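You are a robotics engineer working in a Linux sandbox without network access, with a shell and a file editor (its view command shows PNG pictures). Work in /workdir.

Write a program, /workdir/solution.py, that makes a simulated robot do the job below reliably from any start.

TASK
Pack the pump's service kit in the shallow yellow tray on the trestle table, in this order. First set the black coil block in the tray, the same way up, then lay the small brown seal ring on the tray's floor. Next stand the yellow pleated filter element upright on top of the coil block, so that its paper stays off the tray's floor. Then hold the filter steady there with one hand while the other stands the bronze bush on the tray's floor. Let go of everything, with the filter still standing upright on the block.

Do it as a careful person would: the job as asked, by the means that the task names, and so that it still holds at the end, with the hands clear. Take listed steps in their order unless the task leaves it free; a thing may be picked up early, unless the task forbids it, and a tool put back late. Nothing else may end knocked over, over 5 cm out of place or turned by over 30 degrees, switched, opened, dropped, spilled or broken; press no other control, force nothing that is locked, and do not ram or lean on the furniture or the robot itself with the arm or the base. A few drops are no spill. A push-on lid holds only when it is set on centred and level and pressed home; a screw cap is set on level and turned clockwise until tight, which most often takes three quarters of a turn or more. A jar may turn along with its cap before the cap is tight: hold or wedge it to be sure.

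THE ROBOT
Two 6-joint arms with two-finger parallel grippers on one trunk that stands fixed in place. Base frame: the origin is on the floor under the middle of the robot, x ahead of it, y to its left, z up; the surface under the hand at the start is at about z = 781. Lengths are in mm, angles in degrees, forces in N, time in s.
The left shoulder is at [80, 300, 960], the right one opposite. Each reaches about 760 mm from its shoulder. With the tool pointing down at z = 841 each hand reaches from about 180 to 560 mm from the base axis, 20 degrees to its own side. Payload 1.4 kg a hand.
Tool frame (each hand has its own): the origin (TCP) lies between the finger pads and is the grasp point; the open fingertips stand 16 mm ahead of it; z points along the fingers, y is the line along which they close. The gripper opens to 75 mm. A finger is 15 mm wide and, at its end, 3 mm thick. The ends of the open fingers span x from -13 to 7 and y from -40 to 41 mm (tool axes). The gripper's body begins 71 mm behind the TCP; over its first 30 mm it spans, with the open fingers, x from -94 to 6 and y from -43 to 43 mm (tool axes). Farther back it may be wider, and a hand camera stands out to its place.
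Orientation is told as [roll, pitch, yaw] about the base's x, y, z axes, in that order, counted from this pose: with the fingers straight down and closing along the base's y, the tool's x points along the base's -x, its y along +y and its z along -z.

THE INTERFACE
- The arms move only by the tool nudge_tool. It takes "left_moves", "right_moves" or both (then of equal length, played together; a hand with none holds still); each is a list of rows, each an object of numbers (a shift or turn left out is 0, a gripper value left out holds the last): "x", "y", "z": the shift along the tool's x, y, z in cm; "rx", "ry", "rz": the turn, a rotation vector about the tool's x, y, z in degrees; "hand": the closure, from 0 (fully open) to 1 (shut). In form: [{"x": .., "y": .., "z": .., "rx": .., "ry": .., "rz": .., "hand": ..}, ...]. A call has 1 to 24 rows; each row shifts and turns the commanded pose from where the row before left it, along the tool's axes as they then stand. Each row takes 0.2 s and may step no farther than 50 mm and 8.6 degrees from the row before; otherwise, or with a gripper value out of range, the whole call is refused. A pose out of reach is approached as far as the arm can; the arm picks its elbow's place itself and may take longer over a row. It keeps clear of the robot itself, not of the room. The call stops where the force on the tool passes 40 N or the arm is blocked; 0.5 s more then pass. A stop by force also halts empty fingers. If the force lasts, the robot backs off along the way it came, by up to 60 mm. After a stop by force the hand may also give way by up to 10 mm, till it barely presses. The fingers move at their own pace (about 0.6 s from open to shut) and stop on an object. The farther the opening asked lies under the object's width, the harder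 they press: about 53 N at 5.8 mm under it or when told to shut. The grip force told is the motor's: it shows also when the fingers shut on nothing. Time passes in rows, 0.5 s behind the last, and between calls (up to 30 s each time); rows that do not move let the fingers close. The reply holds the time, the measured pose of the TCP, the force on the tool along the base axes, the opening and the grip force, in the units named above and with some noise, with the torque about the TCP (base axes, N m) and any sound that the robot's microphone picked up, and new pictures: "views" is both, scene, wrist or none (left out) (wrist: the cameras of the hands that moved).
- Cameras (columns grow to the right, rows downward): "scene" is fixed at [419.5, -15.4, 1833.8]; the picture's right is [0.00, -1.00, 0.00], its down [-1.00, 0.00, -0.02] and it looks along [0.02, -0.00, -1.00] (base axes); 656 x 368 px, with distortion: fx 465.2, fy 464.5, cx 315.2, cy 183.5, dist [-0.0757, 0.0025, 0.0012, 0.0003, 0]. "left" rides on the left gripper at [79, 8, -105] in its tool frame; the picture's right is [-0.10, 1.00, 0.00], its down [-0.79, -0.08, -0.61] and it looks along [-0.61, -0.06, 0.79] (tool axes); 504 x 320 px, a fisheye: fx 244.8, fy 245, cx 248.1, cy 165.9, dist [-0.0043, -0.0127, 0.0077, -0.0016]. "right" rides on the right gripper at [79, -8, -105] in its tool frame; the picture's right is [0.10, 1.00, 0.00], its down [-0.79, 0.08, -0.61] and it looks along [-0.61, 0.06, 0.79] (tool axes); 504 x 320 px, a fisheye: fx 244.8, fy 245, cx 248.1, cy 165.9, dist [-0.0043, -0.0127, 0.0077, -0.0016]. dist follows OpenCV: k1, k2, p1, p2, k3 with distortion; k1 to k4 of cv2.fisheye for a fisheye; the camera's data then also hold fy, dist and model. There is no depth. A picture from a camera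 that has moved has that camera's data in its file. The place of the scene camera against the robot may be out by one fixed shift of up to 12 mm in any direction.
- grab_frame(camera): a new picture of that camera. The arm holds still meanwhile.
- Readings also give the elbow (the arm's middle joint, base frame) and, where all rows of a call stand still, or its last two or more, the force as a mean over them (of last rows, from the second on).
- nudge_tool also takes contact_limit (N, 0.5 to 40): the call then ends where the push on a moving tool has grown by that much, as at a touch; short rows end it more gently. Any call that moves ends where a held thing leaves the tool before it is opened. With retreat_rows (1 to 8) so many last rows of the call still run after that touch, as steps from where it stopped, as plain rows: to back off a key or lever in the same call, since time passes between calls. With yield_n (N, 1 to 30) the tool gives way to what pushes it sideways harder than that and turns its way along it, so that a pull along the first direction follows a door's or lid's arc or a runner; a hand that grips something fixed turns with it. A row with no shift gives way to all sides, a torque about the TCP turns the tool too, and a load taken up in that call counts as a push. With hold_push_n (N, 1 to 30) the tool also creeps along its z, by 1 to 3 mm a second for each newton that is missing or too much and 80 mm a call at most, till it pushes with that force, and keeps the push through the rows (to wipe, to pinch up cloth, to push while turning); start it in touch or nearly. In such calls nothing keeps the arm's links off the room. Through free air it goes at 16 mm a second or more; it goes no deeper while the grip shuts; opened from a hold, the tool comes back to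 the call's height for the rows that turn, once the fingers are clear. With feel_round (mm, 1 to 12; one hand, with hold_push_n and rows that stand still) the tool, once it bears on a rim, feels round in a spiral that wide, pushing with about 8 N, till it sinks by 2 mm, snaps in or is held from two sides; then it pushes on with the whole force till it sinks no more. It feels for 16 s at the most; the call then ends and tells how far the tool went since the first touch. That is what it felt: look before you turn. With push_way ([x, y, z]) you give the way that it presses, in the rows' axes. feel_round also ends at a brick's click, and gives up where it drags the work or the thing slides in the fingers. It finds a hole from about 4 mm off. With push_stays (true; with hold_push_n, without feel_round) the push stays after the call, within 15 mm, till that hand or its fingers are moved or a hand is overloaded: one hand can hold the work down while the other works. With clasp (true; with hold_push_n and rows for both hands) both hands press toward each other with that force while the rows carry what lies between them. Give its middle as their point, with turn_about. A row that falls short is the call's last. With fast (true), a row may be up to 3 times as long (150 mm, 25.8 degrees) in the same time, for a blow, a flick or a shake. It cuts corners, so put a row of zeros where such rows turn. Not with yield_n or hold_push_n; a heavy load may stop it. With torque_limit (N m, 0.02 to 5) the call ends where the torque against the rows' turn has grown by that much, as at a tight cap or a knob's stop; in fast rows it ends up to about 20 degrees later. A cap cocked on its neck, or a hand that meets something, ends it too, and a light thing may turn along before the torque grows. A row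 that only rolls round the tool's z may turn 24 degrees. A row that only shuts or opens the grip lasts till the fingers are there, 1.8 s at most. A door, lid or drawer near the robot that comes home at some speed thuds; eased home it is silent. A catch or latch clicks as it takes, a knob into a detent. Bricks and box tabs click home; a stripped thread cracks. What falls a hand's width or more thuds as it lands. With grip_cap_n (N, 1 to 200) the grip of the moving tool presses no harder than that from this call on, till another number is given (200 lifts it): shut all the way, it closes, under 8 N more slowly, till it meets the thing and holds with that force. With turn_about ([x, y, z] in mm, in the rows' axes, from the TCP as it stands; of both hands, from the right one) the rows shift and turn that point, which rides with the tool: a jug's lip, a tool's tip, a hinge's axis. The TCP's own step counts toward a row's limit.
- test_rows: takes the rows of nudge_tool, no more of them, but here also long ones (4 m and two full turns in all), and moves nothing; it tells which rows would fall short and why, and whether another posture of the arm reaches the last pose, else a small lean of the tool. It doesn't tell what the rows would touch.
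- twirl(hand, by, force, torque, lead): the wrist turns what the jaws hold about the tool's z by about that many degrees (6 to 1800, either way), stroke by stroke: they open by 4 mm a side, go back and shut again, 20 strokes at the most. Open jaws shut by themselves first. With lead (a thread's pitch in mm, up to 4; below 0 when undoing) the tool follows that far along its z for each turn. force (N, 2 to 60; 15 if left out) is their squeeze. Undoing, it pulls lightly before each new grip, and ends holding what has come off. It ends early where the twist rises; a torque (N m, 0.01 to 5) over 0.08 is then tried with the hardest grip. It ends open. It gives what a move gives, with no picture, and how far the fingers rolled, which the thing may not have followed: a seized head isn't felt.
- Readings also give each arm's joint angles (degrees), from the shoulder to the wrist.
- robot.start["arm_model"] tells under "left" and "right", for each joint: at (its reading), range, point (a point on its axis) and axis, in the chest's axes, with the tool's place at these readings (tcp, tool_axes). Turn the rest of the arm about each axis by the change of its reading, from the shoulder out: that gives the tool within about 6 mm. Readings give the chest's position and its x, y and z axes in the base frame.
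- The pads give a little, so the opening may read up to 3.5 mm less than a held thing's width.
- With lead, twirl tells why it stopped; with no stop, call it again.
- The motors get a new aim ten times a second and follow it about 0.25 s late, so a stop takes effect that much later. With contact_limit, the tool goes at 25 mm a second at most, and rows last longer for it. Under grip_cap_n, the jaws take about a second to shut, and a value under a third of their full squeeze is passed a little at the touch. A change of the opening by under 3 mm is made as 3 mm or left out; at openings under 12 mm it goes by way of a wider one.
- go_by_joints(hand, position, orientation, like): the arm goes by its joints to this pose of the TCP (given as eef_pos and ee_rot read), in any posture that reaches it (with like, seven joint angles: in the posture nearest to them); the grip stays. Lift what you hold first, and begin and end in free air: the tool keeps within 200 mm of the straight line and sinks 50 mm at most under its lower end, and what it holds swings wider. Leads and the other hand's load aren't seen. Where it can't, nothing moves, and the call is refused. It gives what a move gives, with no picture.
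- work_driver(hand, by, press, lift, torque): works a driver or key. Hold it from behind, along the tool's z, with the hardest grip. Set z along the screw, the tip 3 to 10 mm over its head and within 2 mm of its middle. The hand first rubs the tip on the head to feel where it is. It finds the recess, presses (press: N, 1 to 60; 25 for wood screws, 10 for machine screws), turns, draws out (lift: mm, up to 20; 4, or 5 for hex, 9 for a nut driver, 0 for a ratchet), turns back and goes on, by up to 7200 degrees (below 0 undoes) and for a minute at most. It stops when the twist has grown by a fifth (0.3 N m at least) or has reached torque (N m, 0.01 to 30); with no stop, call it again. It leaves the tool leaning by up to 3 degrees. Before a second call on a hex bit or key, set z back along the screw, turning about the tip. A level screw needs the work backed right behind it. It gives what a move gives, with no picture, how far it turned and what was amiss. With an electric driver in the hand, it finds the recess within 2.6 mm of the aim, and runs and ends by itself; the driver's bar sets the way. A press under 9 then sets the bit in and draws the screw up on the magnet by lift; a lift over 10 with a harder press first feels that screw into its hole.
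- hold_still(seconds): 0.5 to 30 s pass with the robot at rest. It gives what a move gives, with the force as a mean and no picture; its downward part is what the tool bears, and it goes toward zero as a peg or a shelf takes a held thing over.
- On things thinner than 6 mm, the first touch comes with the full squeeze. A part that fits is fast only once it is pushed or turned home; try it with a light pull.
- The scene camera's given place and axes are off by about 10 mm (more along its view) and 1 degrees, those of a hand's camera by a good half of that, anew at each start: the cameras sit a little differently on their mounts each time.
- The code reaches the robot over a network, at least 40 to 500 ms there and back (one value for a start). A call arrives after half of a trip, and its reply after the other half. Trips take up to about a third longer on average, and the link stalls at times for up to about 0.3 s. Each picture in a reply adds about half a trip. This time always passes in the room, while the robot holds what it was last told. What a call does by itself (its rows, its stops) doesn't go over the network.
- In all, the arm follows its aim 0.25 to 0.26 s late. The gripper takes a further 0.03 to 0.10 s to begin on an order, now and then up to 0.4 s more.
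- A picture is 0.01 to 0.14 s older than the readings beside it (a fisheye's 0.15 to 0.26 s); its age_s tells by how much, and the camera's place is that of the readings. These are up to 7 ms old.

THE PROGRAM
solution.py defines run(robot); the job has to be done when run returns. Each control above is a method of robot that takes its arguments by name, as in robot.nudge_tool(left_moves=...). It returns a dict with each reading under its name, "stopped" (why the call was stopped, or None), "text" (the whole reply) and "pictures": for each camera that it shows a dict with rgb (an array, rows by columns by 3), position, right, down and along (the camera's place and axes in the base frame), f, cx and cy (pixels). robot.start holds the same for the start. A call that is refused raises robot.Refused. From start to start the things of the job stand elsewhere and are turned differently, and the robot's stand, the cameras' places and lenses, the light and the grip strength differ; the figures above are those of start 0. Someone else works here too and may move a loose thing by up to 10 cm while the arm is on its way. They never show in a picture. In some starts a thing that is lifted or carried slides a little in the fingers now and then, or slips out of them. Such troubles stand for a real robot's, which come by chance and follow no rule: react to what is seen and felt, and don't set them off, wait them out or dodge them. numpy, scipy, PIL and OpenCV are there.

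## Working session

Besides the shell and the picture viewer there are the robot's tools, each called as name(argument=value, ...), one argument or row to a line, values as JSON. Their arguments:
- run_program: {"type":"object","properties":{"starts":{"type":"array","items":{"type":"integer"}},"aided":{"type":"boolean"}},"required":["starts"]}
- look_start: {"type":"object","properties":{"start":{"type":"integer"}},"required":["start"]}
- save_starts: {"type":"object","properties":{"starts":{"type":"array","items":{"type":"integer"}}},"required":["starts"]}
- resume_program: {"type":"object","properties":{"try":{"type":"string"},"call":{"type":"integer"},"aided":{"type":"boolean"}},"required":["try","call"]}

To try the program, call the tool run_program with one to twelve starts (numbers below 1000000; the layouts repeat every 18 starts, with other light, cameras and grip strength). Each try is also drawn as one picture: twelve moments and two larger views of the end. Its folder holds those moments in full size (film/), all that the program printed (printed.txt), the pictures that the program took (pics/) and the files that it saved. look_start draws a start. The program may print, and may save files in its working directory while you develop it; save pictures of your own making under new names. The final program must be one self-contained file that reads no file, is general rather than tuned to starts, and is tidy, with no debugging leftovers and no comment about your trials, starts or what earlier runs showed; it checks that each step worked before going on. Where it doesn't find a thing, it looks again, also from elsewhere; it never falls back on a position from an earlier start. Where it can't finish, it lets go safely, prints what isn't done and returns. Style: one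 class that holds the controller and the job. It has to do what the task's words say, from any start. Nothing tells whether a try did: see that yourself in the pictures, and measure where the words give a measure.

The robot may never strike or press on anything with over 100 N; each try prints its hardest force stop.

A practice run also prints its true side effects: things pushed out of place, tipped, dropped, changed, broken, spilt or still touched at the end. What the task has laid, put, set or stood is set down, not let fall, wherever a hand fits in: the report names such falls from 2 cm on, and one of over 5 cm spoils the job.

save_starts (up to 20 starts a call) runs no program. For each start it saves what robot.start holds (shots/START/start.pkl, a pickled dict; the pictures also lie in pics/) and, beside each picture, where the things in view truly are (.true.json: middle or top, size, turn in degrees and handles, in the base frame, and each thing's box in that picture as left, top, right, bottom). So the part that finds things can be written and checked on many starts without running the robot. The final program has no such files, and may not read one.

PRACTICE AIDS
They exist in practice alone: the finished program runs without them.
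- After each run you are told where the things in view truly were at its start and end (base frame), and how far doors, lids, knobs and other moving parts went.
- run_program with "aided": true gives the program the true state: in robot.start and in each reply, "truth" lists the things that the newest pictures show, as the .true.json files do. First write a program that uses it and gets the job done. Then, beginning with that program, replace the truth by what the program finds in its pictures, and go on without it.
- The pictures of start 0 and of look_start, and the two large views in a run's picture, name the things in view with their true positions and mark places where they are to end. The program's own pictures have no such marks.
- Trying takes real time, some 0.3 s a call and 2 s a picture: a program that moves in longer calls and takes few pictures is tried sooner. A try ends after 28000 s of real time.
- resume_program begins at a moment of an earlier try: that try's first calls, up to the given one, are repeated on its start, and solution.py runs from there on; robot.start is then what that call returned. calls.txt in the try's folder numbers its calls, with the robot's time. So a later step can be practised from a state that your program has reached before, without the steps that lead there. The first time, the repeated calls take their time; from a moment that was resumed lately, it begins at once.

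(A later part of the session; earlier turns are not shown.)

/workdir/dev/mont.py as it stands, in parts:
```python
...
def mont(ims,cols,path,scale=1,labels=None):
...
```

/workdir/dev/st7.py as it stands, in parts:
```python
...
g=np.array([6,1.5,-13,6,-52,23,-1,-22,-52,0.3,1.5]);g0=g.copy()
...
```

```bash
cd /workdir/dev; cat lib0.py mont.py st4.py st5.py st6.py st7.py
```

```text
import numpy as np, json, pickle, cv2
from scipy.spatial.transform import Rotation as Rot
from scipy.optimize import least_squares
def project(p, P, R=None, t=None):
    if R is None: R=np.array([p['right'],p['down'],p['along']]).T; t=np.array(p['position'])
    c=(np.asarray(P,float)-t)@R
    d=p['dist']
    if p['model']=='fisheye':
        r=np.hypot(c[...,0],c[...,1])+1e-9; th=np.arctan2(r,c[...,2]); t2=th*th
        k=th*(1+t2*(d[0]+t2*(d[1]+t2*(d[2]+t2*d[3]))))/r
        x,y=c[...,0]*k,c[...,1]*k
    else:
        a,b=c[...,0]/c[...,2],c[...,1]/c[...,2]; r2=a*a+b*b
        k=1+r2*(d[0]+r2*(d[1]+r2*d[4]))
        x=a*k+2*d[2]*a*b+d[3]*(r2+2*a*a); y=b*k+d[2]*(r2+2*b*b)+2*d[3]*a*b
    return np.stack([p['f']*x+p['cx'],p['fy']*y+p['cy']],-1)
def verts(th):
    c=np.array(th['centre']); s=np.array(th['size']); n=th['name']
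    a=np.linspace(0,2*np.pi,48,endpoint=False)
    def circ(r,z): return np.stack([r*np.cos(a),r*np.sin(a),0*a+z],1)
    if 'seal' in n or 'filter' in n: V=np.vstack([circ(s[0]/2,-s[2]/2),circ(s[0]/2,s[2]/2)])
    elif 'bush' in n: V=np.vstack([circ(22,-17),circ(22,-13),circ(18,17)])
    else: V=np.array([[x,y,z] for x in(-1,1) for y in(-1,1) for z in(-1,1)])*s/2
    return V@Rot.from_euler('z',th['yaw'],degrees=True).as_matrix().T+c
from PIL import Image, ImageDraw
import numpy as np
def mont(ims,cols,path,scale=1,labels=None):
    ims=[Image.fromarray(np.ascontiguousarray(i)) if isinstance(i,np.ndarray) else i for i in ims]
    if scale!=1: ims=[i.resize((int(i.width*scale),int(i.height*scale)),Image.BICUBIC) for i in ims]
    w=max(i.width for i in ims);h=max(i.height for i in ims)
    W=Image.new('RGB',(w*cols,h*((len(ims)+cols-1)//cols)))
    for k,i in enumerate(ims):
        W.paste(i,((k%cols)*w,(k//cols)*h))
        if labels: ImageDraw.Draw(W).text(((k%cols)*w+3,(k//cols)*h+3),str(labels[k]),fill=(0,255,0))
    W.save(path)
from trk import *
from scipy.optimize import least_squares
out=pickle.load(open('cams.pkl','rb'))
def Rz(a): return Rot.from_euler('z',a,degrees=True).as_matrix()
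def Ry(a): return Rot.from_euler('y',a,degrees=True).as_matrix()
def Rx(a): return Rot.from_euler('x',a,degrees=True).as_matrix()
def ang(j,h):
    s=-1 if h=='left' else 1
    return np.array([s*j[0],j[1],j[3],j[4],s*(j[5]-90),s*j[6]])
def fk(a,h,pts=False):
    T=frame(Rz(a[0]),[60,300 if h=='left' else -300,960])
    T=T@frame(Ry(a[1]),[20,0,0]);A=T
    T=T@frame(Ry(a[2]),[0,0,264]);B=T
    T=T@frame(Ry(a[3]),[-60,0,245]);C=T
    T=T@frame(Rx(a[4]),[0,0,74])@frame(Rz(a[5]))@frame(t=[44,0,166.2])
    return (T,A,B,C) if pts else T
def grav(a,h):
    T,A,B,C=fk(a,h,True); e=Rz(a[0])[:,0]
    m=[(1.0,(A[:3,3]+B[:3,3])/2,0),(1.0,(B[:3,3]+C[:3,3])/2,1),(1.2,apply(T,np.array([-44,0,-130.])),2)]
    return np.array([sum(w*(p-J[:3,3])@e for w,p,l in m if l>=i) for i,J in enumerate((A,B,C))])*9.81e-3
if __name__=='__main__':
  for (run,h),D in out.items():
    print(run,h,'fk err',np.abs([untwist(inv(d['Tt'])@fk(ang(d['j'],h),h))[:3] for d in D]).max(0))
    D=[d for d in D if d['q']>0.33]
    for d in D: 
        d['a']=ang(d['j'],h); d['g']=grav(d['a'],h); d['L']=np.linalg.cholesky(inv(inv(d['H']+1e-6*np.eye(6))*2+np.diag(np.r_[[.5]*3,[.002]*3]**2))).T; d['F']=fk(d['a'],h)
    for mode in('he','j','jg'):
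        def err(x):
            o=[]
            for d in D:
                a=d['a']+x[:6]*(mode!='he'); 
                if mode=='jg': a[1:4]+=x[12:15]*d['g']
                T=fk(a,h)@inv(d['F'])@d['Tc']@twist(np.r_[x[6:9],np.radians(x[9:12])])
                o.append(untwist(inv(d['T'])@T))
            return np.array(o)
        def f(x): return np.r_[np.hstack([d['L']@e for d,e in zip(D,err(x))]),x[:6]/3,x[6:9]/5,x[9:12]/(.6 if mode!='he' else 5),x[12:]/.5]
        r=least_squares(f,np.zeros(15),loss='soft_l1'); e=err(r.x)
        # error at the tcp
        et=np.array([untwist(inv(inv(d['Tc'])@d['Tt'])@twist(k)@inv(d['Tc'])@d['Tt']) for d,k in zip(D,e)])
        print('  ',mode,len(D),'cost %.0f'%r.cost,r.x[:6],r.x[6:9],r.x[9:12],np.round(r.x[12:]*10,1),'med',np.median(np.abs(et[:,:3]),0),np.degrees(np.median(np.abs(et[:,3:]),0))*10,'max',np.abs(et[:,:3]).max(0))
from st4 import *
res={}
for (run,h),D in out.items():
    if not run.startswith('004'): continue
    D=[d for d in D if d['q']>0.33]
    for d in D: 
        d['a']=ang(d['j'],h); d['g']=grav(d['a'],h); d['L']=np.linalg.cholesky(inv(inv(d['H']+1e-6*np.eye(6))*2+np.diag(np.r_[[.5]*3,[.002]*3]**2))).T; d['F']=fk(d['a'],h)
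    print(run,h)
    for mode in('base','dec','basetilt'):
        def err(x):
            o=[]
            for d in D:
                a=d['a']+x[:6]; a[1:4]+=x[12:15]*d['g']
                F=fk(a,h)
                if mode=='base': F[:3,3]+=x[15:18]
                if mode=='basetilt': 
                    B=frame(t=[60,300 if h=='left' else -300,960]); F=B@twist(np.r_[x[15:18],np.radians(x[18:21]/5)])@inv(B)@F
                if mode=='dec':
                    a=d['a']+x[15:21]/5; a[1:4]+=x[12:15]*d['g']; F[:3,3]=fk(a,h)[:3,3]
                T=F@inv(d['F'])@d['Tc']@twist(np.r_[x[6:9],np.radians(x[9:12])])
                o.append(untwist(inv(d['T'])@T))
            return np.array(o)
        def f(x): return np.r_[np.hstack([d['L']@e for d,e in zip(D,err(x))]),x[:6]/3,x[6:9]/5,x[9:12]/.6,x[12:15]/.5,x[15:]/10]
        r=least_squares(f,np.zeros(21),loss='soft_l1',max_nfev=25); e=err(r.x)
        et=np.array([untwist(inv(inv(d['Tc'])@d['Tt'])@twist(k)@inv(d['Tc'])@d['Tt']) for d,k in zip(D,e)])
        print('  ',mode,len(D),'cost %.0f'%r.cost,r.x[:6],r.x[6:9],r.x[9:12],np.round(r.x[12:15]*10,1),r.x[15:],'med',np.median(np.abs(et[:,:3]),0),np.degrees(np.median(np.abs(et[:,3:]),0))*10,'max',np.abs(et[:,:3]).max(0))
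from st4 import *
def ik(T,h):
    W=apply(T,np.array([-44,0,-166.2]))-[60,300 if h=='left' else -300,960]
    a0=np.arctan2(W[1],W[0]); R=Rz(np.degrees(a0)).T@T[:3,:3]
    ph=np.arctan2(R[0,2],R[2,2])%(2*np.pi); a4=np.arcsin(-R[1,2]); a5=np.arctan2(R[1,0],R[1,1])
    r=np.hypot(W[0],W[1])-20-74*np.sin(ph); z=W[2]-74*np.cos(ph); l=np.hypot(245,60)
    e=np.arccos(np.clip((r*r+z*z-264**2-l*l)/(2*264*l),-1,1)); a1=np.arctan2(r,z)-np.arctan2(l*np.sin(e),264+l*np.cos(e)); a2=e+np.arctan2(60,245)
    return np.degrees([a0,a1,a2,ph-a1-a2,a4,a5])
np.set_printoptions(precision=2)
for run in ['004_start2','004_start15']:
  L=pickle.load(open(f'../runs/{run}/log.pkl','rb'))
  for h in['left','right'][:1+(run=='004_start2')]:
    prev=None
    for tag,c,r in L:
        if not tag.startswith(h): continue
        qc=ik(frame(c[h][1],c[h][0]),h); qm=ik(toolpose(r,h),h)
        if prev is not None: print(run,tag,'step',np.round(qc-prev),'err',qm-qc)
        prev=qc
from trk import *; from mont import mont
from scipy.optimize import least_squares
import glob
np.set_printoptions(precision=2)
def mount(h):
    s=1 if h=='left' else -1
    R=np.array([[-0.098*s,0.995,0],[-0.787,-0.078*s,-0.612],[-0.609,-0.0595*s,0.791]]).T
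    return frame(Rot.from_matrix(R).as_matrix(),[79.2,7.9*s,-104.9])
sets={}
for i in range(18):
    s=pickle.load(open(f'../shots/{i}/start.pkl','rb'))
    for h in('left','right'): sets[i,h]=[(s['pictures'][h],s[h+'_opening'])]
rel={'left':[],'right':[]}
for f in glob.glob('../runs/00[24]*/log.pkl'):
    i=int(f.split('start')[1].split('/')[0])
    for tag,c,r in pickle.load(open(f,'rb')):
        for h in('left','right'):
            if h in r['pictures']: rel[h].append(untwist(inv(mount(h))@inv(toolpose(r,h))@campose(r['pictures'][h])))
            if h in r['pictures'] and (tag in('grip','a','d','f','g','e') or tag[-1] in '058'): sets[i,h].append((r['pictures'][h],r[h+'_opening']))
for h in rel: print(h,np.mean(rel[h],0)*[1,1,1,57,57,57],np.std(rel[h],0)*[1,1,1,57,57,57])
# g: X0, tipY, kneeZ,kneeY, shZ,shY, xTip,xKnee,xSh, yinKnee,yinSh
g=np.array([6,1.5,-13,6,-52,23,-1,-22,-52,0.3,1.5]);g0=g.copy()
def pts(g,op):
    P=[];T=[]
    for s in(-1,1):
        o=[[g[0],g[1],16],[g[0],g[3],g[2]],[g[0],g[5],g[4]]]; i=[[g[6],0,16],[g[7],g[9],-13],[g[8],g[10],-45]]
        segs=[(o[0],o[1],10),(o[1],o[2],14),([g[0],0,16],o[0],2)]+([(i[0],i[1],10),(i[1],i[2],10)] if op>50 else [])
        for a,b,n in segs:
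            a=np.array(a,float);b=np.array(b,float)
            for k in range(n): P.append((a+(b-a)*(k+.5)/n+[0,op/2,0])*[1,s,1]);T.append((b-a)/n*[1,s,1])
    return np.array(P),np.array(T)
X={k:np.zeros(6) for k in sets}
def un(p,op,g,x,h):
    P,T=pts(g,op); M=inv(mount(h)@twist(x)); C=apply(M,P); u=proj(p,C); t=proj(p,apply(M,P+T*.1))-u; t/=np.linalg.norm(t,axis=1)[:,None]
    return C,u,np.stack([-t[:,1],t[:,0]],1)
for k,S in sets.items():
    for p,op in S: prep(p)
    a=np.arange(-14,14.1,1);grid=np.stack(np.meshgrid(a,a,a[::2]),-1).reshape(-1,3);sc=0
    for p,op in S[:3]:
        C,u,n=un(p,op,g,X[k],k[1]); m=strength(p,proj(p,C[None]-grid[:,None]),n[None]); sc=sc+(m/(m+3)).mean(1)
    X[k][:3]=grid[sc.argmax()]
for S_ in(5,4,3,3,2,2,2,2):
    Hg=np.diag(1/np.full(len(g),5.)**2); bg=Hg@(g0-g); store={}; res=[]
    for k,S in sets.items():
        pr=np.diag(1/np.r_[[4]*3,[0.01]*3]**2); H=pr.copy(); b=-pr@X[k]; Hx=np.zeros((6,len(g)))
        for p,op in S:
            C,u,n=un(p,op,g,X[k],k[1]); d,w=search(p,u,n,S_); w=w/(1+(d/(S_/3))**2)**2/np.sqrt(len(S))
            Jx=-jac(p,C,n); Jg=np.stack([((un(p,op,g+.01*e,X[k],k[1])[1]-u)*n).sum(1)/.01 for e in np.eye(len(g))],1)
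            H+=Jx.T@(Jx*w[:,None]); b+=Jx.T@(w*d); Hx+=Jx.T@(Jg*w[:,None]); Hg+=Jg.T@(Jg*w[:,None]); bg+=Jg.T@(w*d)
            if op>74: res.append((d,w))
        Hg-=Hx.T@inv(H)@Hx; bg-=Hx.T@inv(H)@b; store[k]=(H,b,Hx)
    dg=np.linalg.solve(Hg,bg); g+=dg
    for k,(H,b,Hx) in store.items(): X[k]+=np.linalg.solve(H,b-Hx@dg)
    print(g)
d=np.array([r[0] for r in res]);w=np.array([r[1] for r in res]);print((d*w).sum(0)/w.sum(0))
A=np.array(list(X.values()))*[1,1,1,57.3,57.3,57.3];print(A.mean(0),A.std(0),np.abs(A).max(0))
for i in(2,9,13,15):
    for h in('left','right'): print(i,h,X[i,h]*[1,1,1,57.3,57.3,57.3])
ims=[]
for k in [(0,'left'),(0,'right'),(5,'right'),(8,'right'),(7,'left'),(17,'left')]:
    p,op=sets[k][0]; im=cv2.resize(np.uint8(255*(p['rgb'][110:300,70:440]/255.)**.6),None,fx=2,fy=2,interpolation=cv2.INTER_CUBIC)
    for u in un(p,op,g,X[k],k[1])[1]: cv2.circle(im,(int((u[0]-70)*2+1),int((u[1]-110)*2+1)),1,(0,255,0))
    ims.append(im)
mont(ims,2,'a.png')
```

```bash
cd /workdir/dev; cat > v0.py <<'E'
import pickle, numpy as np
from mont import mont
ims=[];lab=[]
for i in range(18):
    s=pickle.load(open(f'../shots/{i}/start.pkl','rb'))
    ims.append(s['pictures']['scene']['rgb'][:, 60:600]);lab.append(i)
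mont(ims[:9],3,'a.png',1,lab[:9]);mont(ims[9:],3,'b.png',1,lab[9:])
import json
for i in range(18):
    t=json.load(open(f'../shots/{i}/pics/000_scene.true.json'))
    t=t if isinstance(t,list) else t.get('things',t)
    print(i,' | '.join('%s %d %d %d'%(x['name'].split()[-1],x['centre'][0],x['centre'][1],x['yaw']) for x in t))
E
python v0.py
```

```text
Traceback (most recent call last):
  File "/workdir/dev/v0.py", line 12, in <module>
    print(i,' | '.join('%s %d %d %d'%(x['name'].split()[-1],x['centre'][0],x['centre'][1],x['yaw']) for x in t))
            ~~~~~~~~~~^^^^^^^^^^^^^^^^^^^^^^^^^^^^^^^^^^^^^^^^^^^^^^^^^^^^^^^^^^^^^^^^^^^^^^^^^^^^^^^^^^^^^^^^^
  File "/workdir/dev/v0.py", line 12, in <genexpr>
    print(i,' | '.join('%s %d %d %d'%(x['name'].split()[-1],x['centre'][0],x['centre'][1],x['yaw']) for x in t))
                                                                                          ~^^^^^^^
KeyError: 'yaw'
```

View /workdir/dev/a.png

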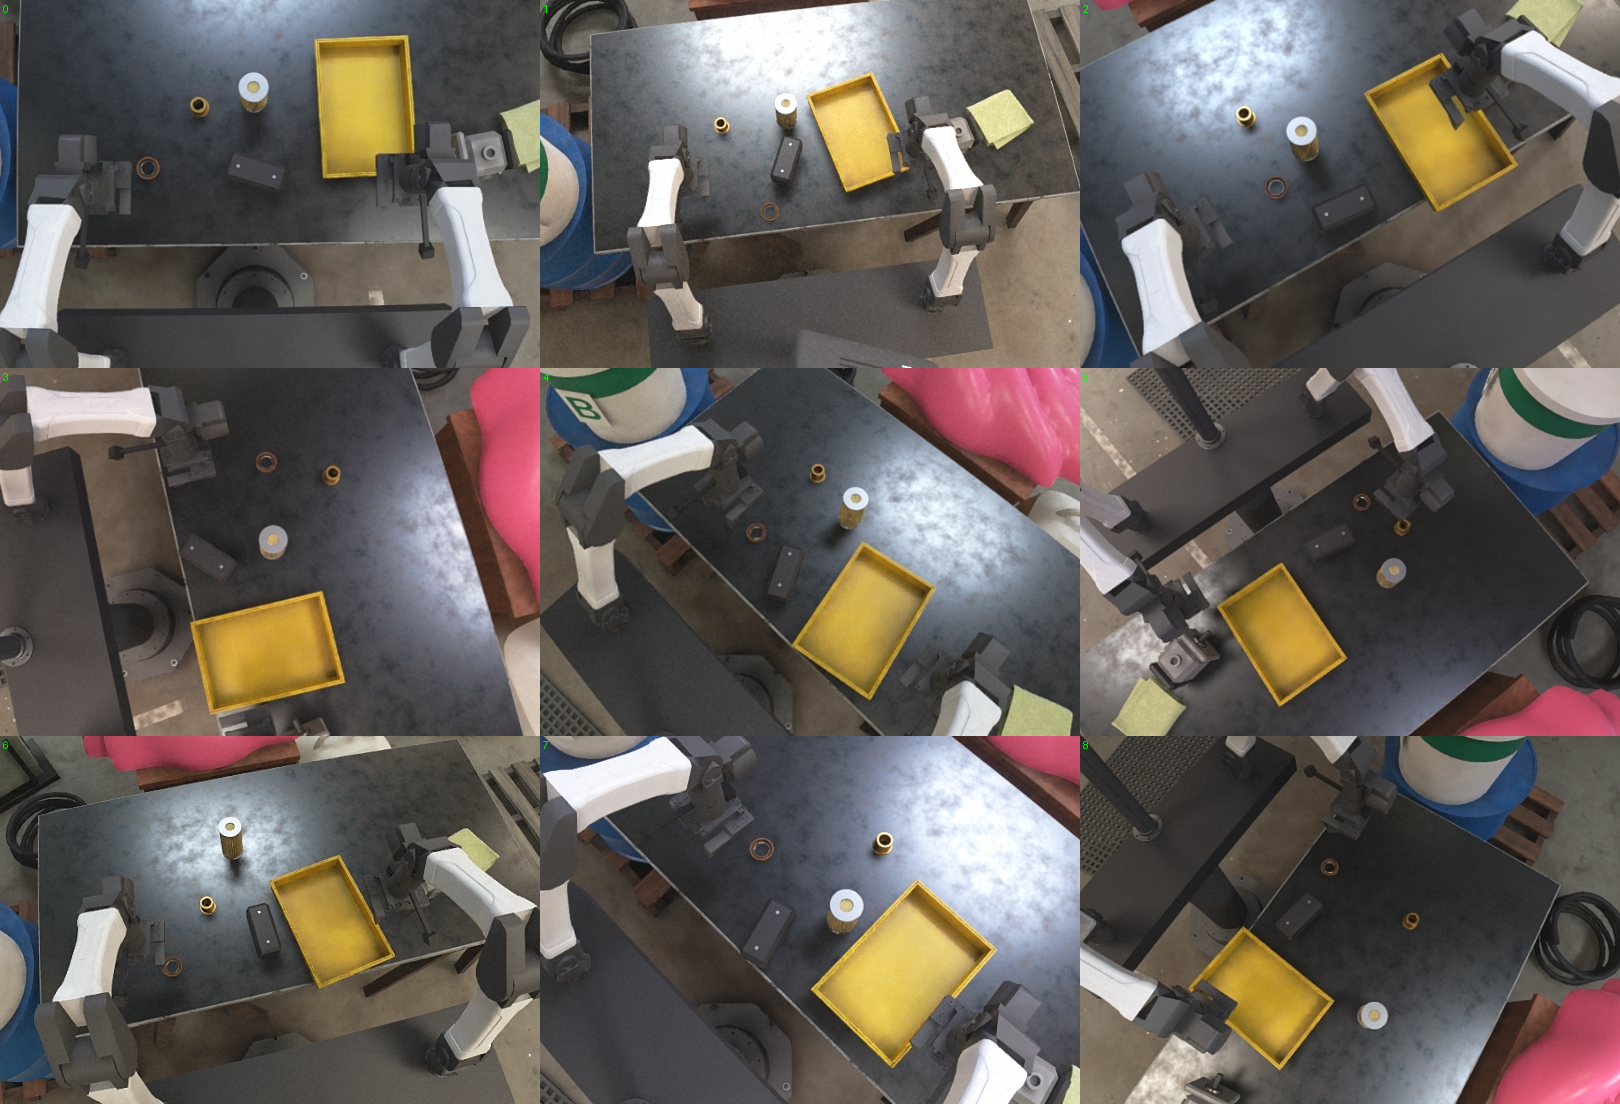

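View /workdir/runs/004_start9/film.png

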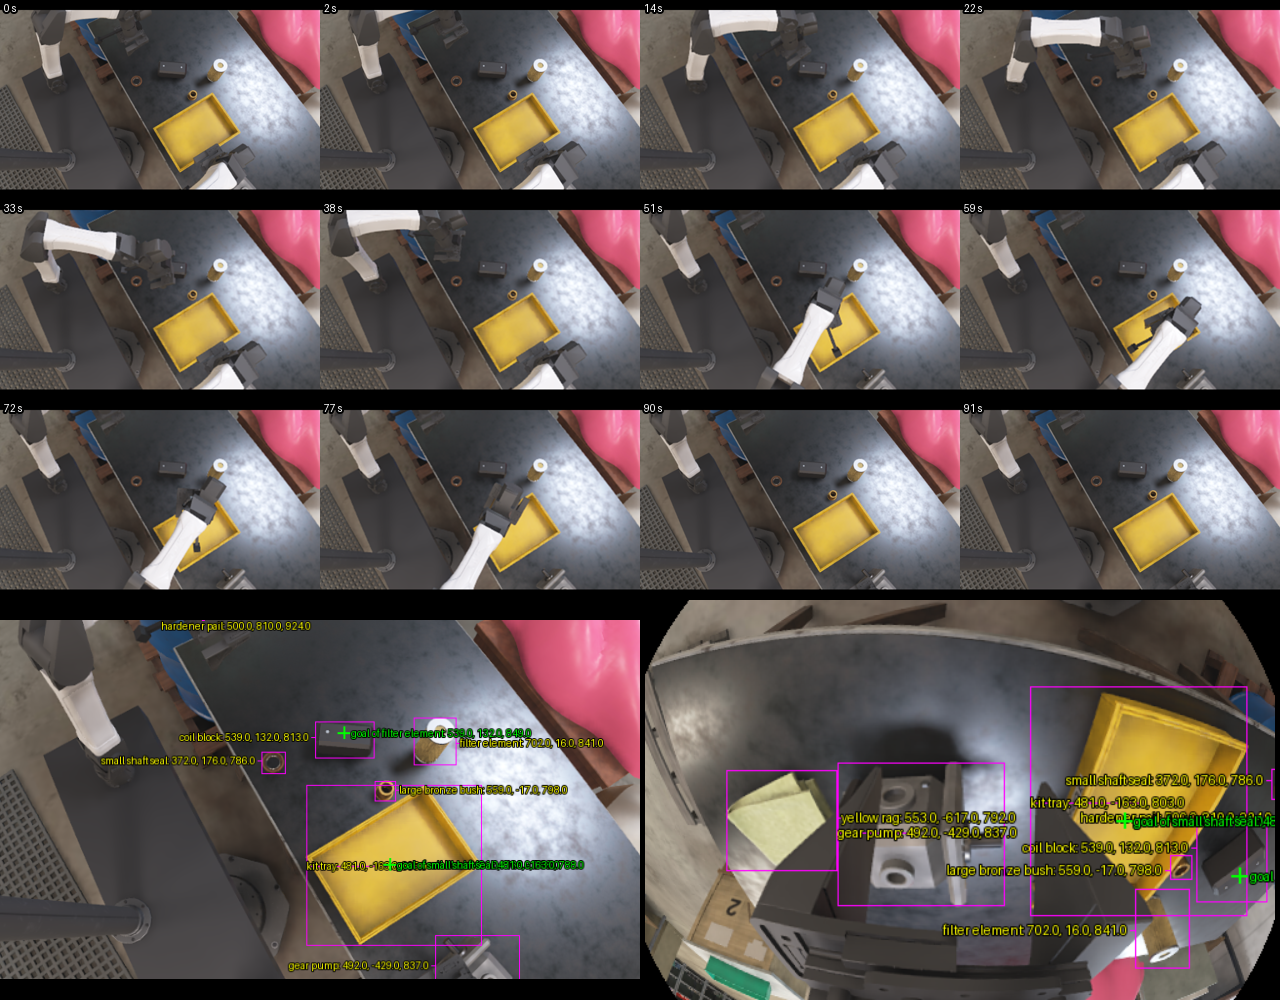

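```bash
cd /workdir/dev; cat ../shots/9/pics/000_scene.true.json | head -c 2500; echo; cat > v0.py <<'E'
import json
for i in range(18):
    t=json.load(open(f'../shots/{i}/pics/000_scene.true.json'))
    t=t if isinstance(t,list) else t.get('things',t)
    print(i,' | '.join('%s %d %d %s'%(x['name'].split()[-1],x['centre'][0],x['centre'][1],x.get('yaw')) for x in t))
E
python v0.py
```

```text
{"time_s": 0.0, "things": [{"name": "coil block", "centre": [539.0, 132.0, 813.0], "size": [130.0, 60.0, 65.0], "yaw": 145.0, "tilt": 0, "foot_top_z": [781.0, 846.0], "box": [323, 104, 383, 141]}, {"name": "kit tray", "centre": [481.0, -163.0, 803.0], "size": [300.0, 200.0, 45.0], "yaw": 1.0, "tilt": 0, "foot_top_z": [781.0, 826.0], "box": [314, 169, 493, 333]}, {"name": "small shaft seal", "centre": [372.0, 176.0, 786.0], "size": [52.0, 52.0, 10.0], "yaw": 82.0, "tilt": 0, "foot_top_z": [781.0, 791.0], "box": [268, 135, 292, 157]}, {"name": "filter element", "centre": [702.0, 16.0, 841.0], "size": [62.0, 62.0, 120.0], "yaw": 49.0, "tilt": 0, "foot_top_z": [781.0, 901.0], "box": [424, 100, 467, 148]}, {"name": "large bronze bush", "centre": [559.0, -17.0, 798.0], "size": [44.0, 44.0, 34.0], "yaw": -107.0, "tilt": 0, "foot_top_z": [781.0, 815.0], "box": [384, 165, 405, 185]}, {"name": "gear pump", "centre": [492.0, -429.0, 837.0], "size": [166.0, 110.0, 112.0], "yaw": -80.0, "tilt": 0, "foot_top_z": [781.0, 893.0], "box": [460, 325, 539, 389]}, {"name": "yellow rag", "centre": [553.0, -617.0, 792.0], "corners": [[637.0, -665.0, 786.0], [594.0, -523.0, 789.0], [457.0, -587.0, 791.0], [519.0, -707.0, 808.0]], "top_z": 816.0, "own_corners": [[471.0, -565.0, 784.0], [470.0, -577.0, 789.0], [457.0, -587.0, 791.0], [475.0, -563.0, 801.0]], "lies_open": 0.28, "box": [535, 371, 559, 386]}]}
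0 block 465 -8 72.0 | tray 608 -253 2.0 | seal 479 237 -46.0 | element 634 -5 -74.0 | bush 617 118 -155.0 | pump 492 -479 -80.0 | rag 553 -667 None
1 block 491 28 -24.0 | tray 554 -190 14.0 | seal 357 92 -143.0 | element 629 12 -17.0 | bush 629 204 118.0 | pump 492 -429 -80.0 | rag 553 -617 None
2 block 368 21 -95.0 | tray 417 -252 0.0 | seal 488 124 -17.0 | element 537 24 170.0 | bush 669 107 -128.0 | pump 492 -479 -80.0 | rag 553 -667 None
3 block 424 92 -47.0 | tray 504 -148 179.0 | seal 615 296 94.0 | element 577 87 165.0 | bush 762 222 13.0 | pump 542 -379 -80.0 | rag 603 -567 None
4 block 415 100 -153.0 | tray 470 -112 9.0 | seal 446 238 -56.0 | element 648 89 -64.0 | bush 685 241 -58.0 | pump 492 -379 -80.0 | rag 553 -567 None
5 block 413 99 -99.0 | tray 534 -151 179.0 | seal 362 250 -86.0 | element 583 174 42.0 | bush 493 298 -60.0 | pump 442 -379 -80.0 | rag 503 -567 None
6 block 454 3 -177.0 | tray 449 -171 -171.0 | seal 422 249 -11.0 | element 723 29 -84.0 | bush 565 130 9.0 | pump 492 -429 -80.0 | rag 553 -617 None
7 block 367 82 15.0 | tray 500 -160 0.0 | seal 489 228 10.0 | element 495 0 -34.0 | bush 677 49 14.0 | pump 492 -429 -80.0 | rag 553 -617 None
8 block 456 29 -100.0 | tray 493 -198 -5.0 | seal 438 205 178.0 | element 753 -90 -102.0 | bush 717 191 100.0 | pump 542 -479 -80.0 | rag 603 -667 None
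9 block 539 132 145.0 | tray 481 -163 1.0 | seal 372 176 82.0 | element 702 16 49.0 | bush 559 -17 -107.0 | pump 492 -429 -80.0 | rag 553 -617 None
10 block 435 84 174.0 | tray 450 -110 0.0 | seal 293 129 -22.0 | element 666 55 63.0 | bush 640 238 60.0 | pump 442 -379 -80.0 | rag 503 -567 None
11 block 456 97 77.0 | tray 573 -113 179.0 | seal 355 216 -146.0 | element 634 150 136.0 | bush 589 250 162.0 | pump 492 -379 -80.0 | rag 553 -567 None
12 block 375 126 -158.0 | tray 545 -157 -25.0 | seal 508 184 156.0 | element 705 75 166.0 | bush 575 54 -78.0 | pump 492 -429 -80.0 | rag 553 -617 None
13 block 437 28 175.0 | tray 506 -149 6.0 | seal 534 289 174.0 | element 687 47 51.0 | bush 544 172 41.0 | pump 542 -379 -80.0 | rag 603 -567 None
14 block 355 72 159.0 | tray 450 -164 -178.0 | seal 346 235 47.0 | element 657 86 25.0 | bush 614 -19 -77.0 | pump 492 -429 -80.0 | rag 553 -617 None
15 block 459 23 26.0 | tray 436 -215 -176.0 | seal 488 138 -178.0 | element 649 -2 86.0 | bush 586 90 -158.0 | pump 492 -479 -80.0 | rag 553 -667 None
16 block 297 130 -131.0 | tray 374 -142 -179.0 | seal 480 290 147.0 | element 506 182 -84.0 | bush 577 185 93.0 | pump 442 -379 -80.0 | rag 503 -567 None
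17 block 439 -16 -58.0 | tray 510 -220 178.0 | seal 383 179 -16.0 | element 559 66 -129.0 | bush 692 142 -63.0 | pump 492 -429 -80.0 | rag 553 -617 None
```

```bash
cd /workdir/dev; cat > v1.py <<'E'
import pickle, numpy as np
from mont import mont
L=pickle.load(open('../runs/002_start0/log.pkl','rb'))
ims=[];lab=[]
for tag,c,r in L:
    for k,p in r['pictures'].items():
        if k!='scene': ims.append(p['rgb']);lab.append(tag+' '+k)
print(len(ims),lab)
mont(ims[2:14],3,'a.png',1,lab[2:14])
print(L[3][2]['text'])
print(L[3][2]['truth'])
E
python v1.py
```

```text
30 ['up right', 'up left', 'grip right', 'grip left', 'grip right', 'grip left', 'grip right', 'grip left', 'grip right', 'grip left', 'a right', 'a left', 'b right', 'b left', 'c right', 'c left', 'd right', 'd left', 'e right', 'e left', 'f right', 'f left', 'g right', 'g left', 'h right', 'h left', 'i right', 'i left', 'j right', 'j left']
time: 6.2
left_eef_pos: [394.3, 300.1, 955.1]
left_ee_rot: [0.1, 1.0, -0.2]
left_force: [1.3, 0.2, -1.1]
left_mean force: [0.99, -0.36, -1.48]
left_ft_torque: [-0.01, 0.0, -0.02]
left_opening: 60.0
left_finger_force: 0.0
left_joint angles: [0.1, 24.6, 0.0, 80.4, 76.0, 90.1, -0.1]
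left_elbow: [190.1, 300.1, 1200.0]
right_eef_pos: [393.5, -300.1, 954.3]
right_ee_rot: [0.0, 1.1, 0.2]
right_force: [1.4, -0.1, -1.1]
right_mean force: [1.52, 0.25, -1.24]
right_ft_torque: [0.04, 0.03, 0.01]
right_opening: 60.0
right_finger_force: 0.1
right_joint angles: [0.0, 24.6, 0.0, 80.7, 75.8, 90.0, -0.2]
right_elbow: [190.0, -299.9, 1200.0]
left joints allow a turn about the tool's z of: [120.0, -120.0]
right joints allow a turn about the tool's z of: [120.0, -120.0]
chest position: [-0.1, -0.0, 960.0]
chest axes: [[1.0, 0.0, 0.0], [0.0, 1.0, 0.0], [0.0, 0.0, 1.0]]
[{'name': 'coil block', 'centre': [465.0, -8.0, 813.0], 'size': [130.0, 60.0, 65.0], 'yaw': 72.0, 'tilt': 0, 'foot_top_z': [781.0, 846.0]}, {'name': 'kit tray', 'centre': [608.0, -253.0, 803.0], 'size': [300.0, 200.0, 45.0], 'yaw': 2.0, 'tilt': 0, 'foot_top_z': [781.0, 826.0]}, {'name': 'small shaft seal', 'centre': [479.0, 237.0, 786.0], 'size': [52.0, 52.0, 10.0], 'yaw': -46.0, 'tilt': 0, 'foot_top_z': [781.0, 791.0]}, {'name': 'filter element', 'centre': [634.0, -5.0, 841.0], 'size': [62.0, 62.0, 120.0], 'yaw': -74.0, 'tilt': 0, 'foot_top_z': [781.0, 901.0]}, {'name': 'large bronze bush', 'centre': [617.0, 118.0, 798.0], 'size': [44.0, 44.0, 34.0], 'yaw': -155.0, 'tilt': 0, 'foot_top_z': [781.0, 815.0]}, {'name': 'gear pump', 'centre': [492.0, -479.0, 837.0], 'size': [166.0, 110.0, 112.0], 'yaw': -80.0, 'tilt': 0, 'foot_top_z': [781.0, 893.0]}, {'name': 'yellow rag', 'centre': [553.0, -667.0, 792.0], 'corners': [[637.0, -715.0, 786.0], [594.0, -573.0, 789.0], [457.0, -637.0, 791.0], [519.0, -757.0, 808.0]], 'top_z': 816.0, 'own_corners': [[471.0, -615.0, 784.0], [470.0, -627.0, 789.0], [457.0, -637.0, 791.0], [475.0, -613.0, 801.0]], 'lies_open': 0.28}]
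```

View /workdir/dev/a.png

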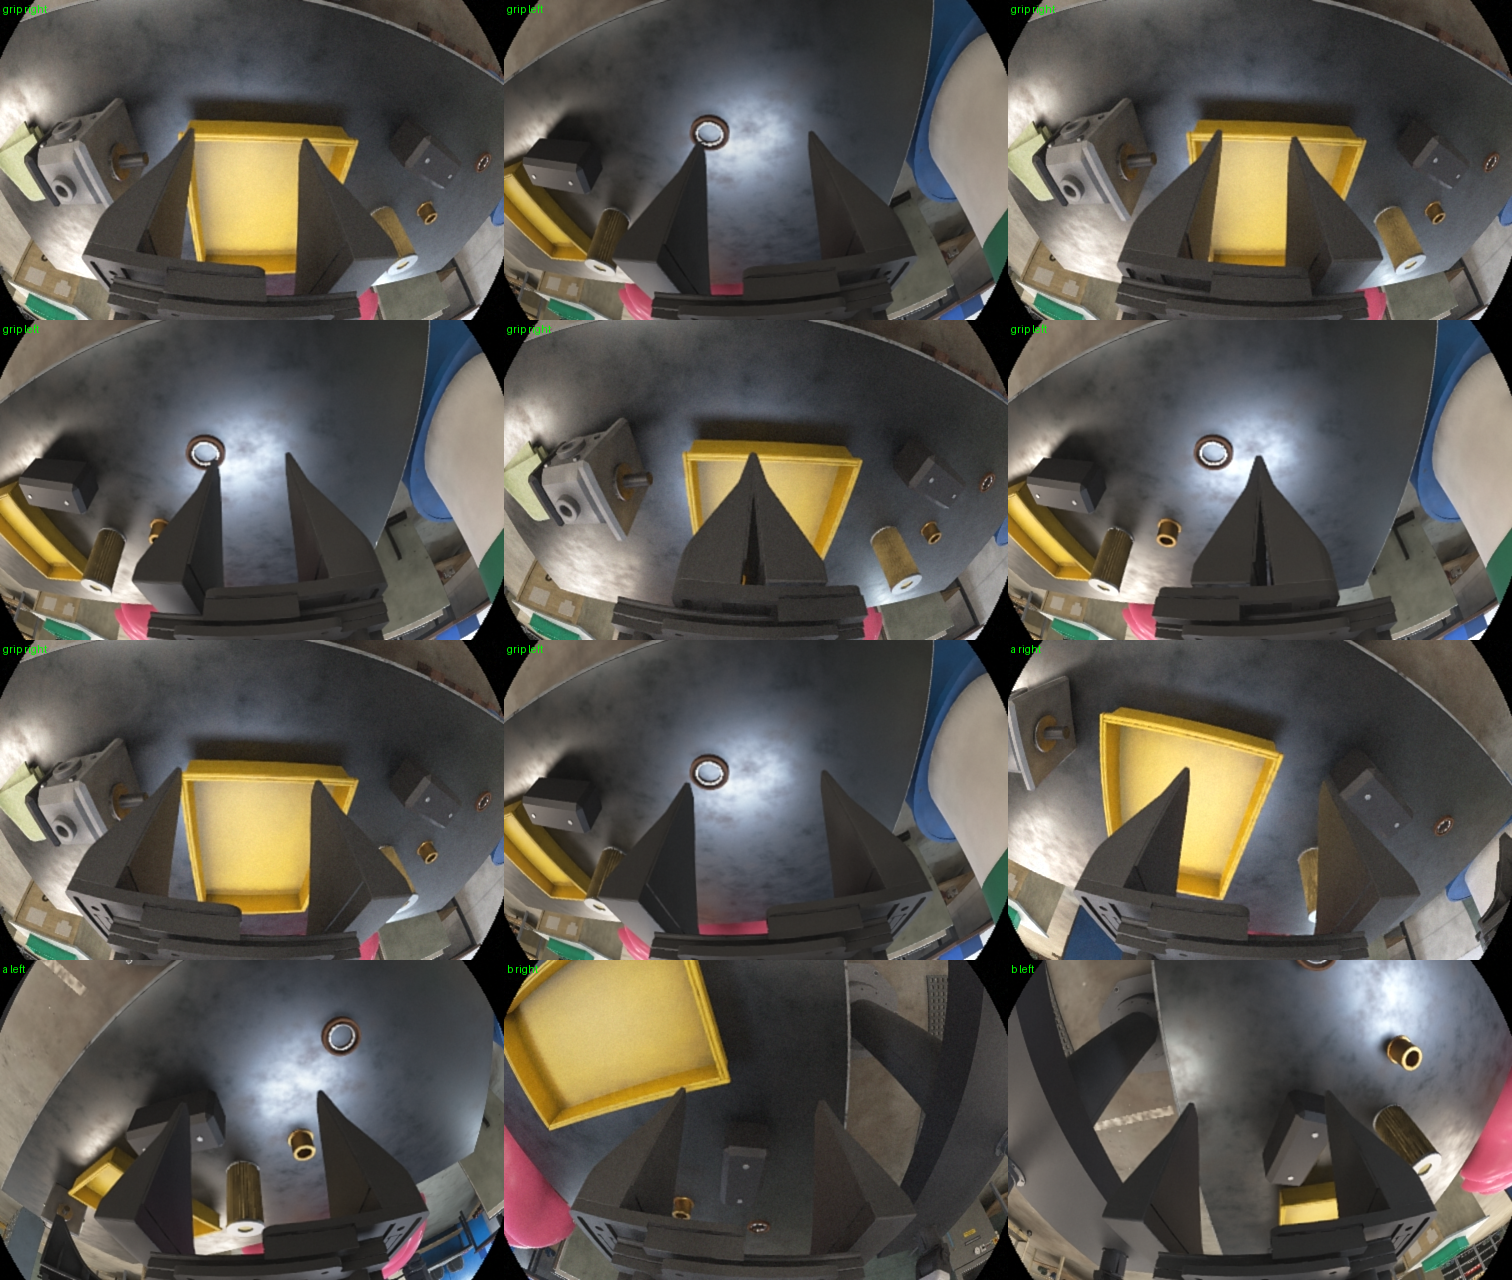

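```bash
cd /workdir/dev; cat > v1.py <<'E'
import pickle, numpy as np, cv2
from mont import mont
L=pickle.load(open('../runs/002_start0/log.pkl','rb'))
ims=[]
for i in (2,3):
    p=L[i][2]['pictures']['right']; print(L[i][2]['right_opening'],p['f'],p['cx'],p['cy'])
    ims.append(cv2.resize(np.uint8(255*(p['rgb'][115:215,170:330]/255.)**.55),None,fx=5,fy=5,interpolation=cv2.INTER_CUBIC))
L=pickle.load(open('../runs/002_start7/log.pkl','rb'))
for i in (2,3):
    p=L[i][2]['pictures']['right']; print(L[i][2]['right_opening'],p['f'],p['cx'],p['cy'])
    ims.append(cv2.resize(np.uint8(255*(p['rgb'][115:215,170:330]/255.)**.55),None,fx=5,fy=5,interpolation=cv2.INTER_CUBIC))
mont(ims,2,'a.png')
E
python v1.py
```

```text
75.0 244.8 248.1 165.9
60.0 244.8 248.1 165.9
75.0 244.8 248.1 165.9
60.0 244.8 248.1 165.9
```

View /workdir/dev/a.png

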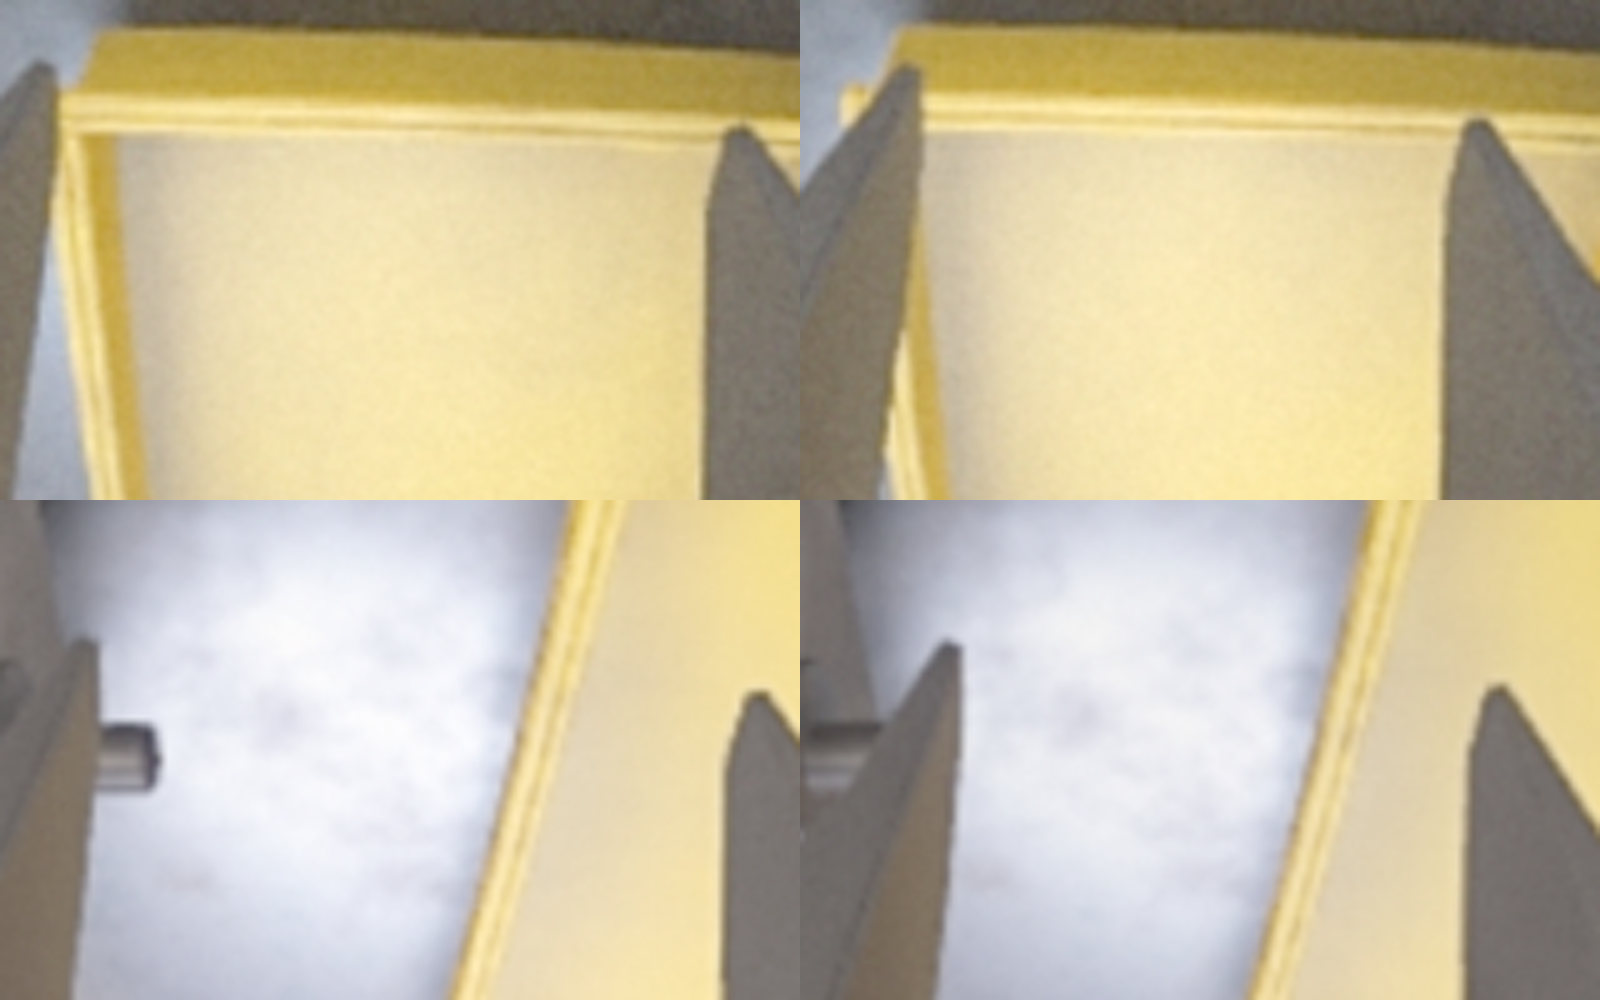

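```bash
cd /workdir/dev; export OMP_NUM_THREADS=1; python - <<'E'
s=open('st7.py').read()
a=s.index('g=np.array([6,1.5'); b=s.index('X={k:')
s=s[:a]+'''g=np.array([6,2.,-15,6.3,-52,22,-6,-22,-52,0.,1.5,4.,15.]);g0=g.copy()
def pts(g,op):
    P=[];T=[]
    for s in(-1,1):
        o=[[g[11],g[1],g[12]],[g[0],g[3],g[2]],[g[0],g[5],g[4]]]; i=[[g[6],0,g[12]],[g[7],g[9],-13],[g[8],g[10],-45]]
        t=[g[11],0,g[12]]
        segs=[(o[0],o[1],10),(o[1],o[2],14),(t,o[0],3)]+([(t,i[0],4),(i[0],i[1],10),(i[1],i[2],10)] if op>50 else [])
        for a,b,n in segs:
            a=np.array(a,float);b=np.array(b,float)
            for k in range(n): P.append((a+(b-a)*((k+.5)/n if n!=3 else .4+.1*k)+[0,op/2,0])*[1,s,1]);T.append((b-a)/n*[1,s,1])
    return np.array(P),np.array(T)
'''+s[b:]
s=s.replace('for S_ in(5,4,3,3,2,2,2,2):','for S_ in(6,6,5,4,3,3,2,2,2,2):')
open('st8.py','w').write(s)
E
time python st8.py; python st5.py | grep -v 'base \|dec'
```

```text
left [-0.04  0.06  0.07 -0.   -0.02 -0.04] [0.4  0.36 0.39 0.08 0.06 0.05]
right [ 0.08  0.15 -0.24  0.   -0.02  0.05] [0.35 0.27 0.28 0.07 0.06 0.05]
[  8.02   2.53 -14.12   6.45 -51.91  22.2   -4.51 -25.98 -55.75  -0.1    2.05   6.08  15.24]
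[  8.02   2.63 -14.94   6.38 -52.08  21.79  -5.57 -25.56 -56.22  -0.07   2.38   6.19  14.11]
[  8.06   2.63 -14.91   6.35 -52.09  21.8   -5.73 -25.64 -56.05  -0.08   2.36   6.23  14.13]
[  8.07   2.63 -14.85   6.35 -52.09  21.82  -5.76 -25.63 -56.    -0.08   2.34   6.25  14.18]
[  8.08   2.64 -14.76   6.34 -52.08  21.85  -5.77 -25.66 -56.03  -0.08   2.34   6.25  14.26]
[  8.08   2.63 -14.75   6.34 -52.08  21.85  -5.78 -25.65 -56.04  -0.09   2.34   6.25  14.27]
[  8.09   2.63 -14.61   6.34 -52.06  21.91  -5.79 -25.67 -56.01  -0.1    2.32   6.25  14.42]
[  8.09   2.63 -14.58   6.33 -52.06  21.91  -5.8  -25.66 -56.06  -0.1    2.33   6.26  14.43]
[  8.09   2.63 -14.58   6.33 -52.06  21.91  -5.82 -25.65 -56.05  -0.1    2.33   6.25  14.43]
[  8.09   2.62 -14.57   6.33 -52.06  21.92  -5.82 -25.66 -56.07  -0.1    2.33   6.26  14.43]
[-0.01 -0.03 -0.04 -0.03 -0.05 -0.04 -0.06 -0.07 -0.11 -0.03 -0.   -0.04 -0.03  0.02 -0.05 -0.02 -0.03 -0.01  0.01  0.    0.01  0.   -0.01 -0.11 -0.01  0.04  0.07 -0.   -0.07 -0.07  0.07  0.21  0.13
  0.07 -0.02 -0.19 -0.18 -0.13 -0.1  -0.01  0.09  0.18  0.13  0.1   0.07  0.05  0.05  0.   -0.    0.03 -0.14  0.01 -0.04 -0.04 -0.04 -0.02 -0.04 -0.06 -0.02 -0.02 -0.03  0.    0.03  0.01  0.   -0.01
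 -0.01 -0.01 -0.01 -0.02 -0.04 -0.03 -0.05 -0.03  0.06  0.05  0.01 -0.01 -0.04  0.07  0.08 -0.07 -0.19 -0.11  0.01  0.1   0.22  0.28  0.19  0.13  0.06 -0.06 -0.08 -0.04 -0.04 -0.02  0.01  0.    0.07
  0.01 -0.02  0.22]
[ 0.2   0.37 -0.56  0.02  0.16  0.02] [3.15 3.28 5.66 0.28 0.27 0.31] [ 6.39  7.61 12.69  0.64  0.87  0.6 ]
2 left [-0.43  0.92 -4.57  0.    0.06  0.44]
2 right [ 6.39  4.42 -5.83  0.16  0.24 -0.07]
9 left [-1.62  0.55  1.06 -0.54  0.33  0.16]
9 right [-1.89  0.5   0.87  0.07 -0.16 -0.3 ]
13 left [ 2.24 -0.07 -0.93 -0.06 -0.14 -0.34]
13 right [ 4.6   3.22  2.56 -0.28  0.66 -0.17]
15 left [ 2.54 -1.87  0.23 -0.21  0.21 -0.21]
15 right [ 2.77  3.34  2.18  0.1  -0.13  0.02]
004_start2 left
   basetilt 15 cost 21 [ 0.3 -0.3  0.   1.3  0.9 -1.2] [-0.2  0.2 -3.3] [-0.1  0.  -0. ] [0.5 1.3 4.4] [ 5.6  0.6  0.4  1.9 -4.1  0.7] med [0.3 0.6 0.4] [0.7 1.2 0.8] max [1.3 1.4 1.1]
004_start2 right
   basetilt 14 cost 32 [ 0.4 -1.4  0.5 -2.5  0.6  0.6] [ 6.5  2.8 -4.3] [ 0.1  0.1 -0. ] [ 1.2 -0.3  6.8] [-6.9 -1.4 -0.5  0.3 -1.5  0.8] med [0.7 0.6 0.6] [1.2 2.1 1.4] max [1.9 3.7 5.4]
004_start9 left
   basetilt 18 cost 25 [ 0.5 -1.4 -0.2 -2.9  1.7  1.2] [-1.   1.2  0.2] [-0.7  0.2  0.2] [1.  0.6 1.3] [-13.7  -0.6  -6.9   2.2  -2.9   1.1] med [0.3 0.4 0.6] [1.2 0.9 0.8] max [1.5 2.1 2.4]
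004_start9 right
   basetilt 18 cost 28 [ 0.1 -0.3 -0.  -2.1  0.4 -0.6] [-1.4  1.   1.5] [ 0.  -0.3 -0.2] [0.8 0.8 3.2] [-6.6 -0.7 -3.6  2.  -5.   0.2] med [0.4 0.3 0.3] [1.7 1.5 0.9] max [2.  2.  4.3]
004_start13 left
   basetilt 18 cost 22 [ 0.3  0.1 -0.   1.1  0.4 -2.5] [ 2.8  0.8 -1.8] [-0.2 -0.3 -0.5] [ 0.4 -0.6  3.5] [ 2.9 -0.4 -4.2  3.2 -4.2  0.6] med [0.4 0.4 0.4] [0.9 1.1 1. ] max [1.5 2.  1.3]
004_start13 right
   basetilt 17 cost 34 [ 0.   0.5  0.2 -2.3 -0.2  1.5] [5.5 3.1 3.3] [-0.3  0.5  0.2] [0.4 1.6 1.5] [-5.5 -3.4  1.9  0.5 -5.9  0.1] med [0.4 0.5 0.2] [1.8 1.3 0.9] max [2.4 3.4 3.8]
004_start15 left
   basetilt 16 cost 41 [ 0.6 -0.6 -1.2  4.6  1.8  0.3] [ 3.2 -0.9 -0. ] [-0.4 -0.  -0.1] [0.6 1.9 4.5] [16.5 -0.5 -9.6  2.  -3.3  1.4] med [0.3 0.8 0.5] [0.9 1.  1.7] max [9.8 3.6 1.8]
004_start15 right
   basetilt 17 cost 77 [ 0.2  1.3 -1.   4.   1.4 -0.3] [3.  3.1 2. ] [ 0.2  0.  -0.1] [-0.2  0.4  7. ] [12.6 -0.2 -2.6  1.3 -3.   0.5] med [0.8 0.8 0.5] [1.2 1.4 1.6] max [ 7.8  5.3 11.3]
real	0m29.671s
user	0m28.080s
sys	0m2.307s
```

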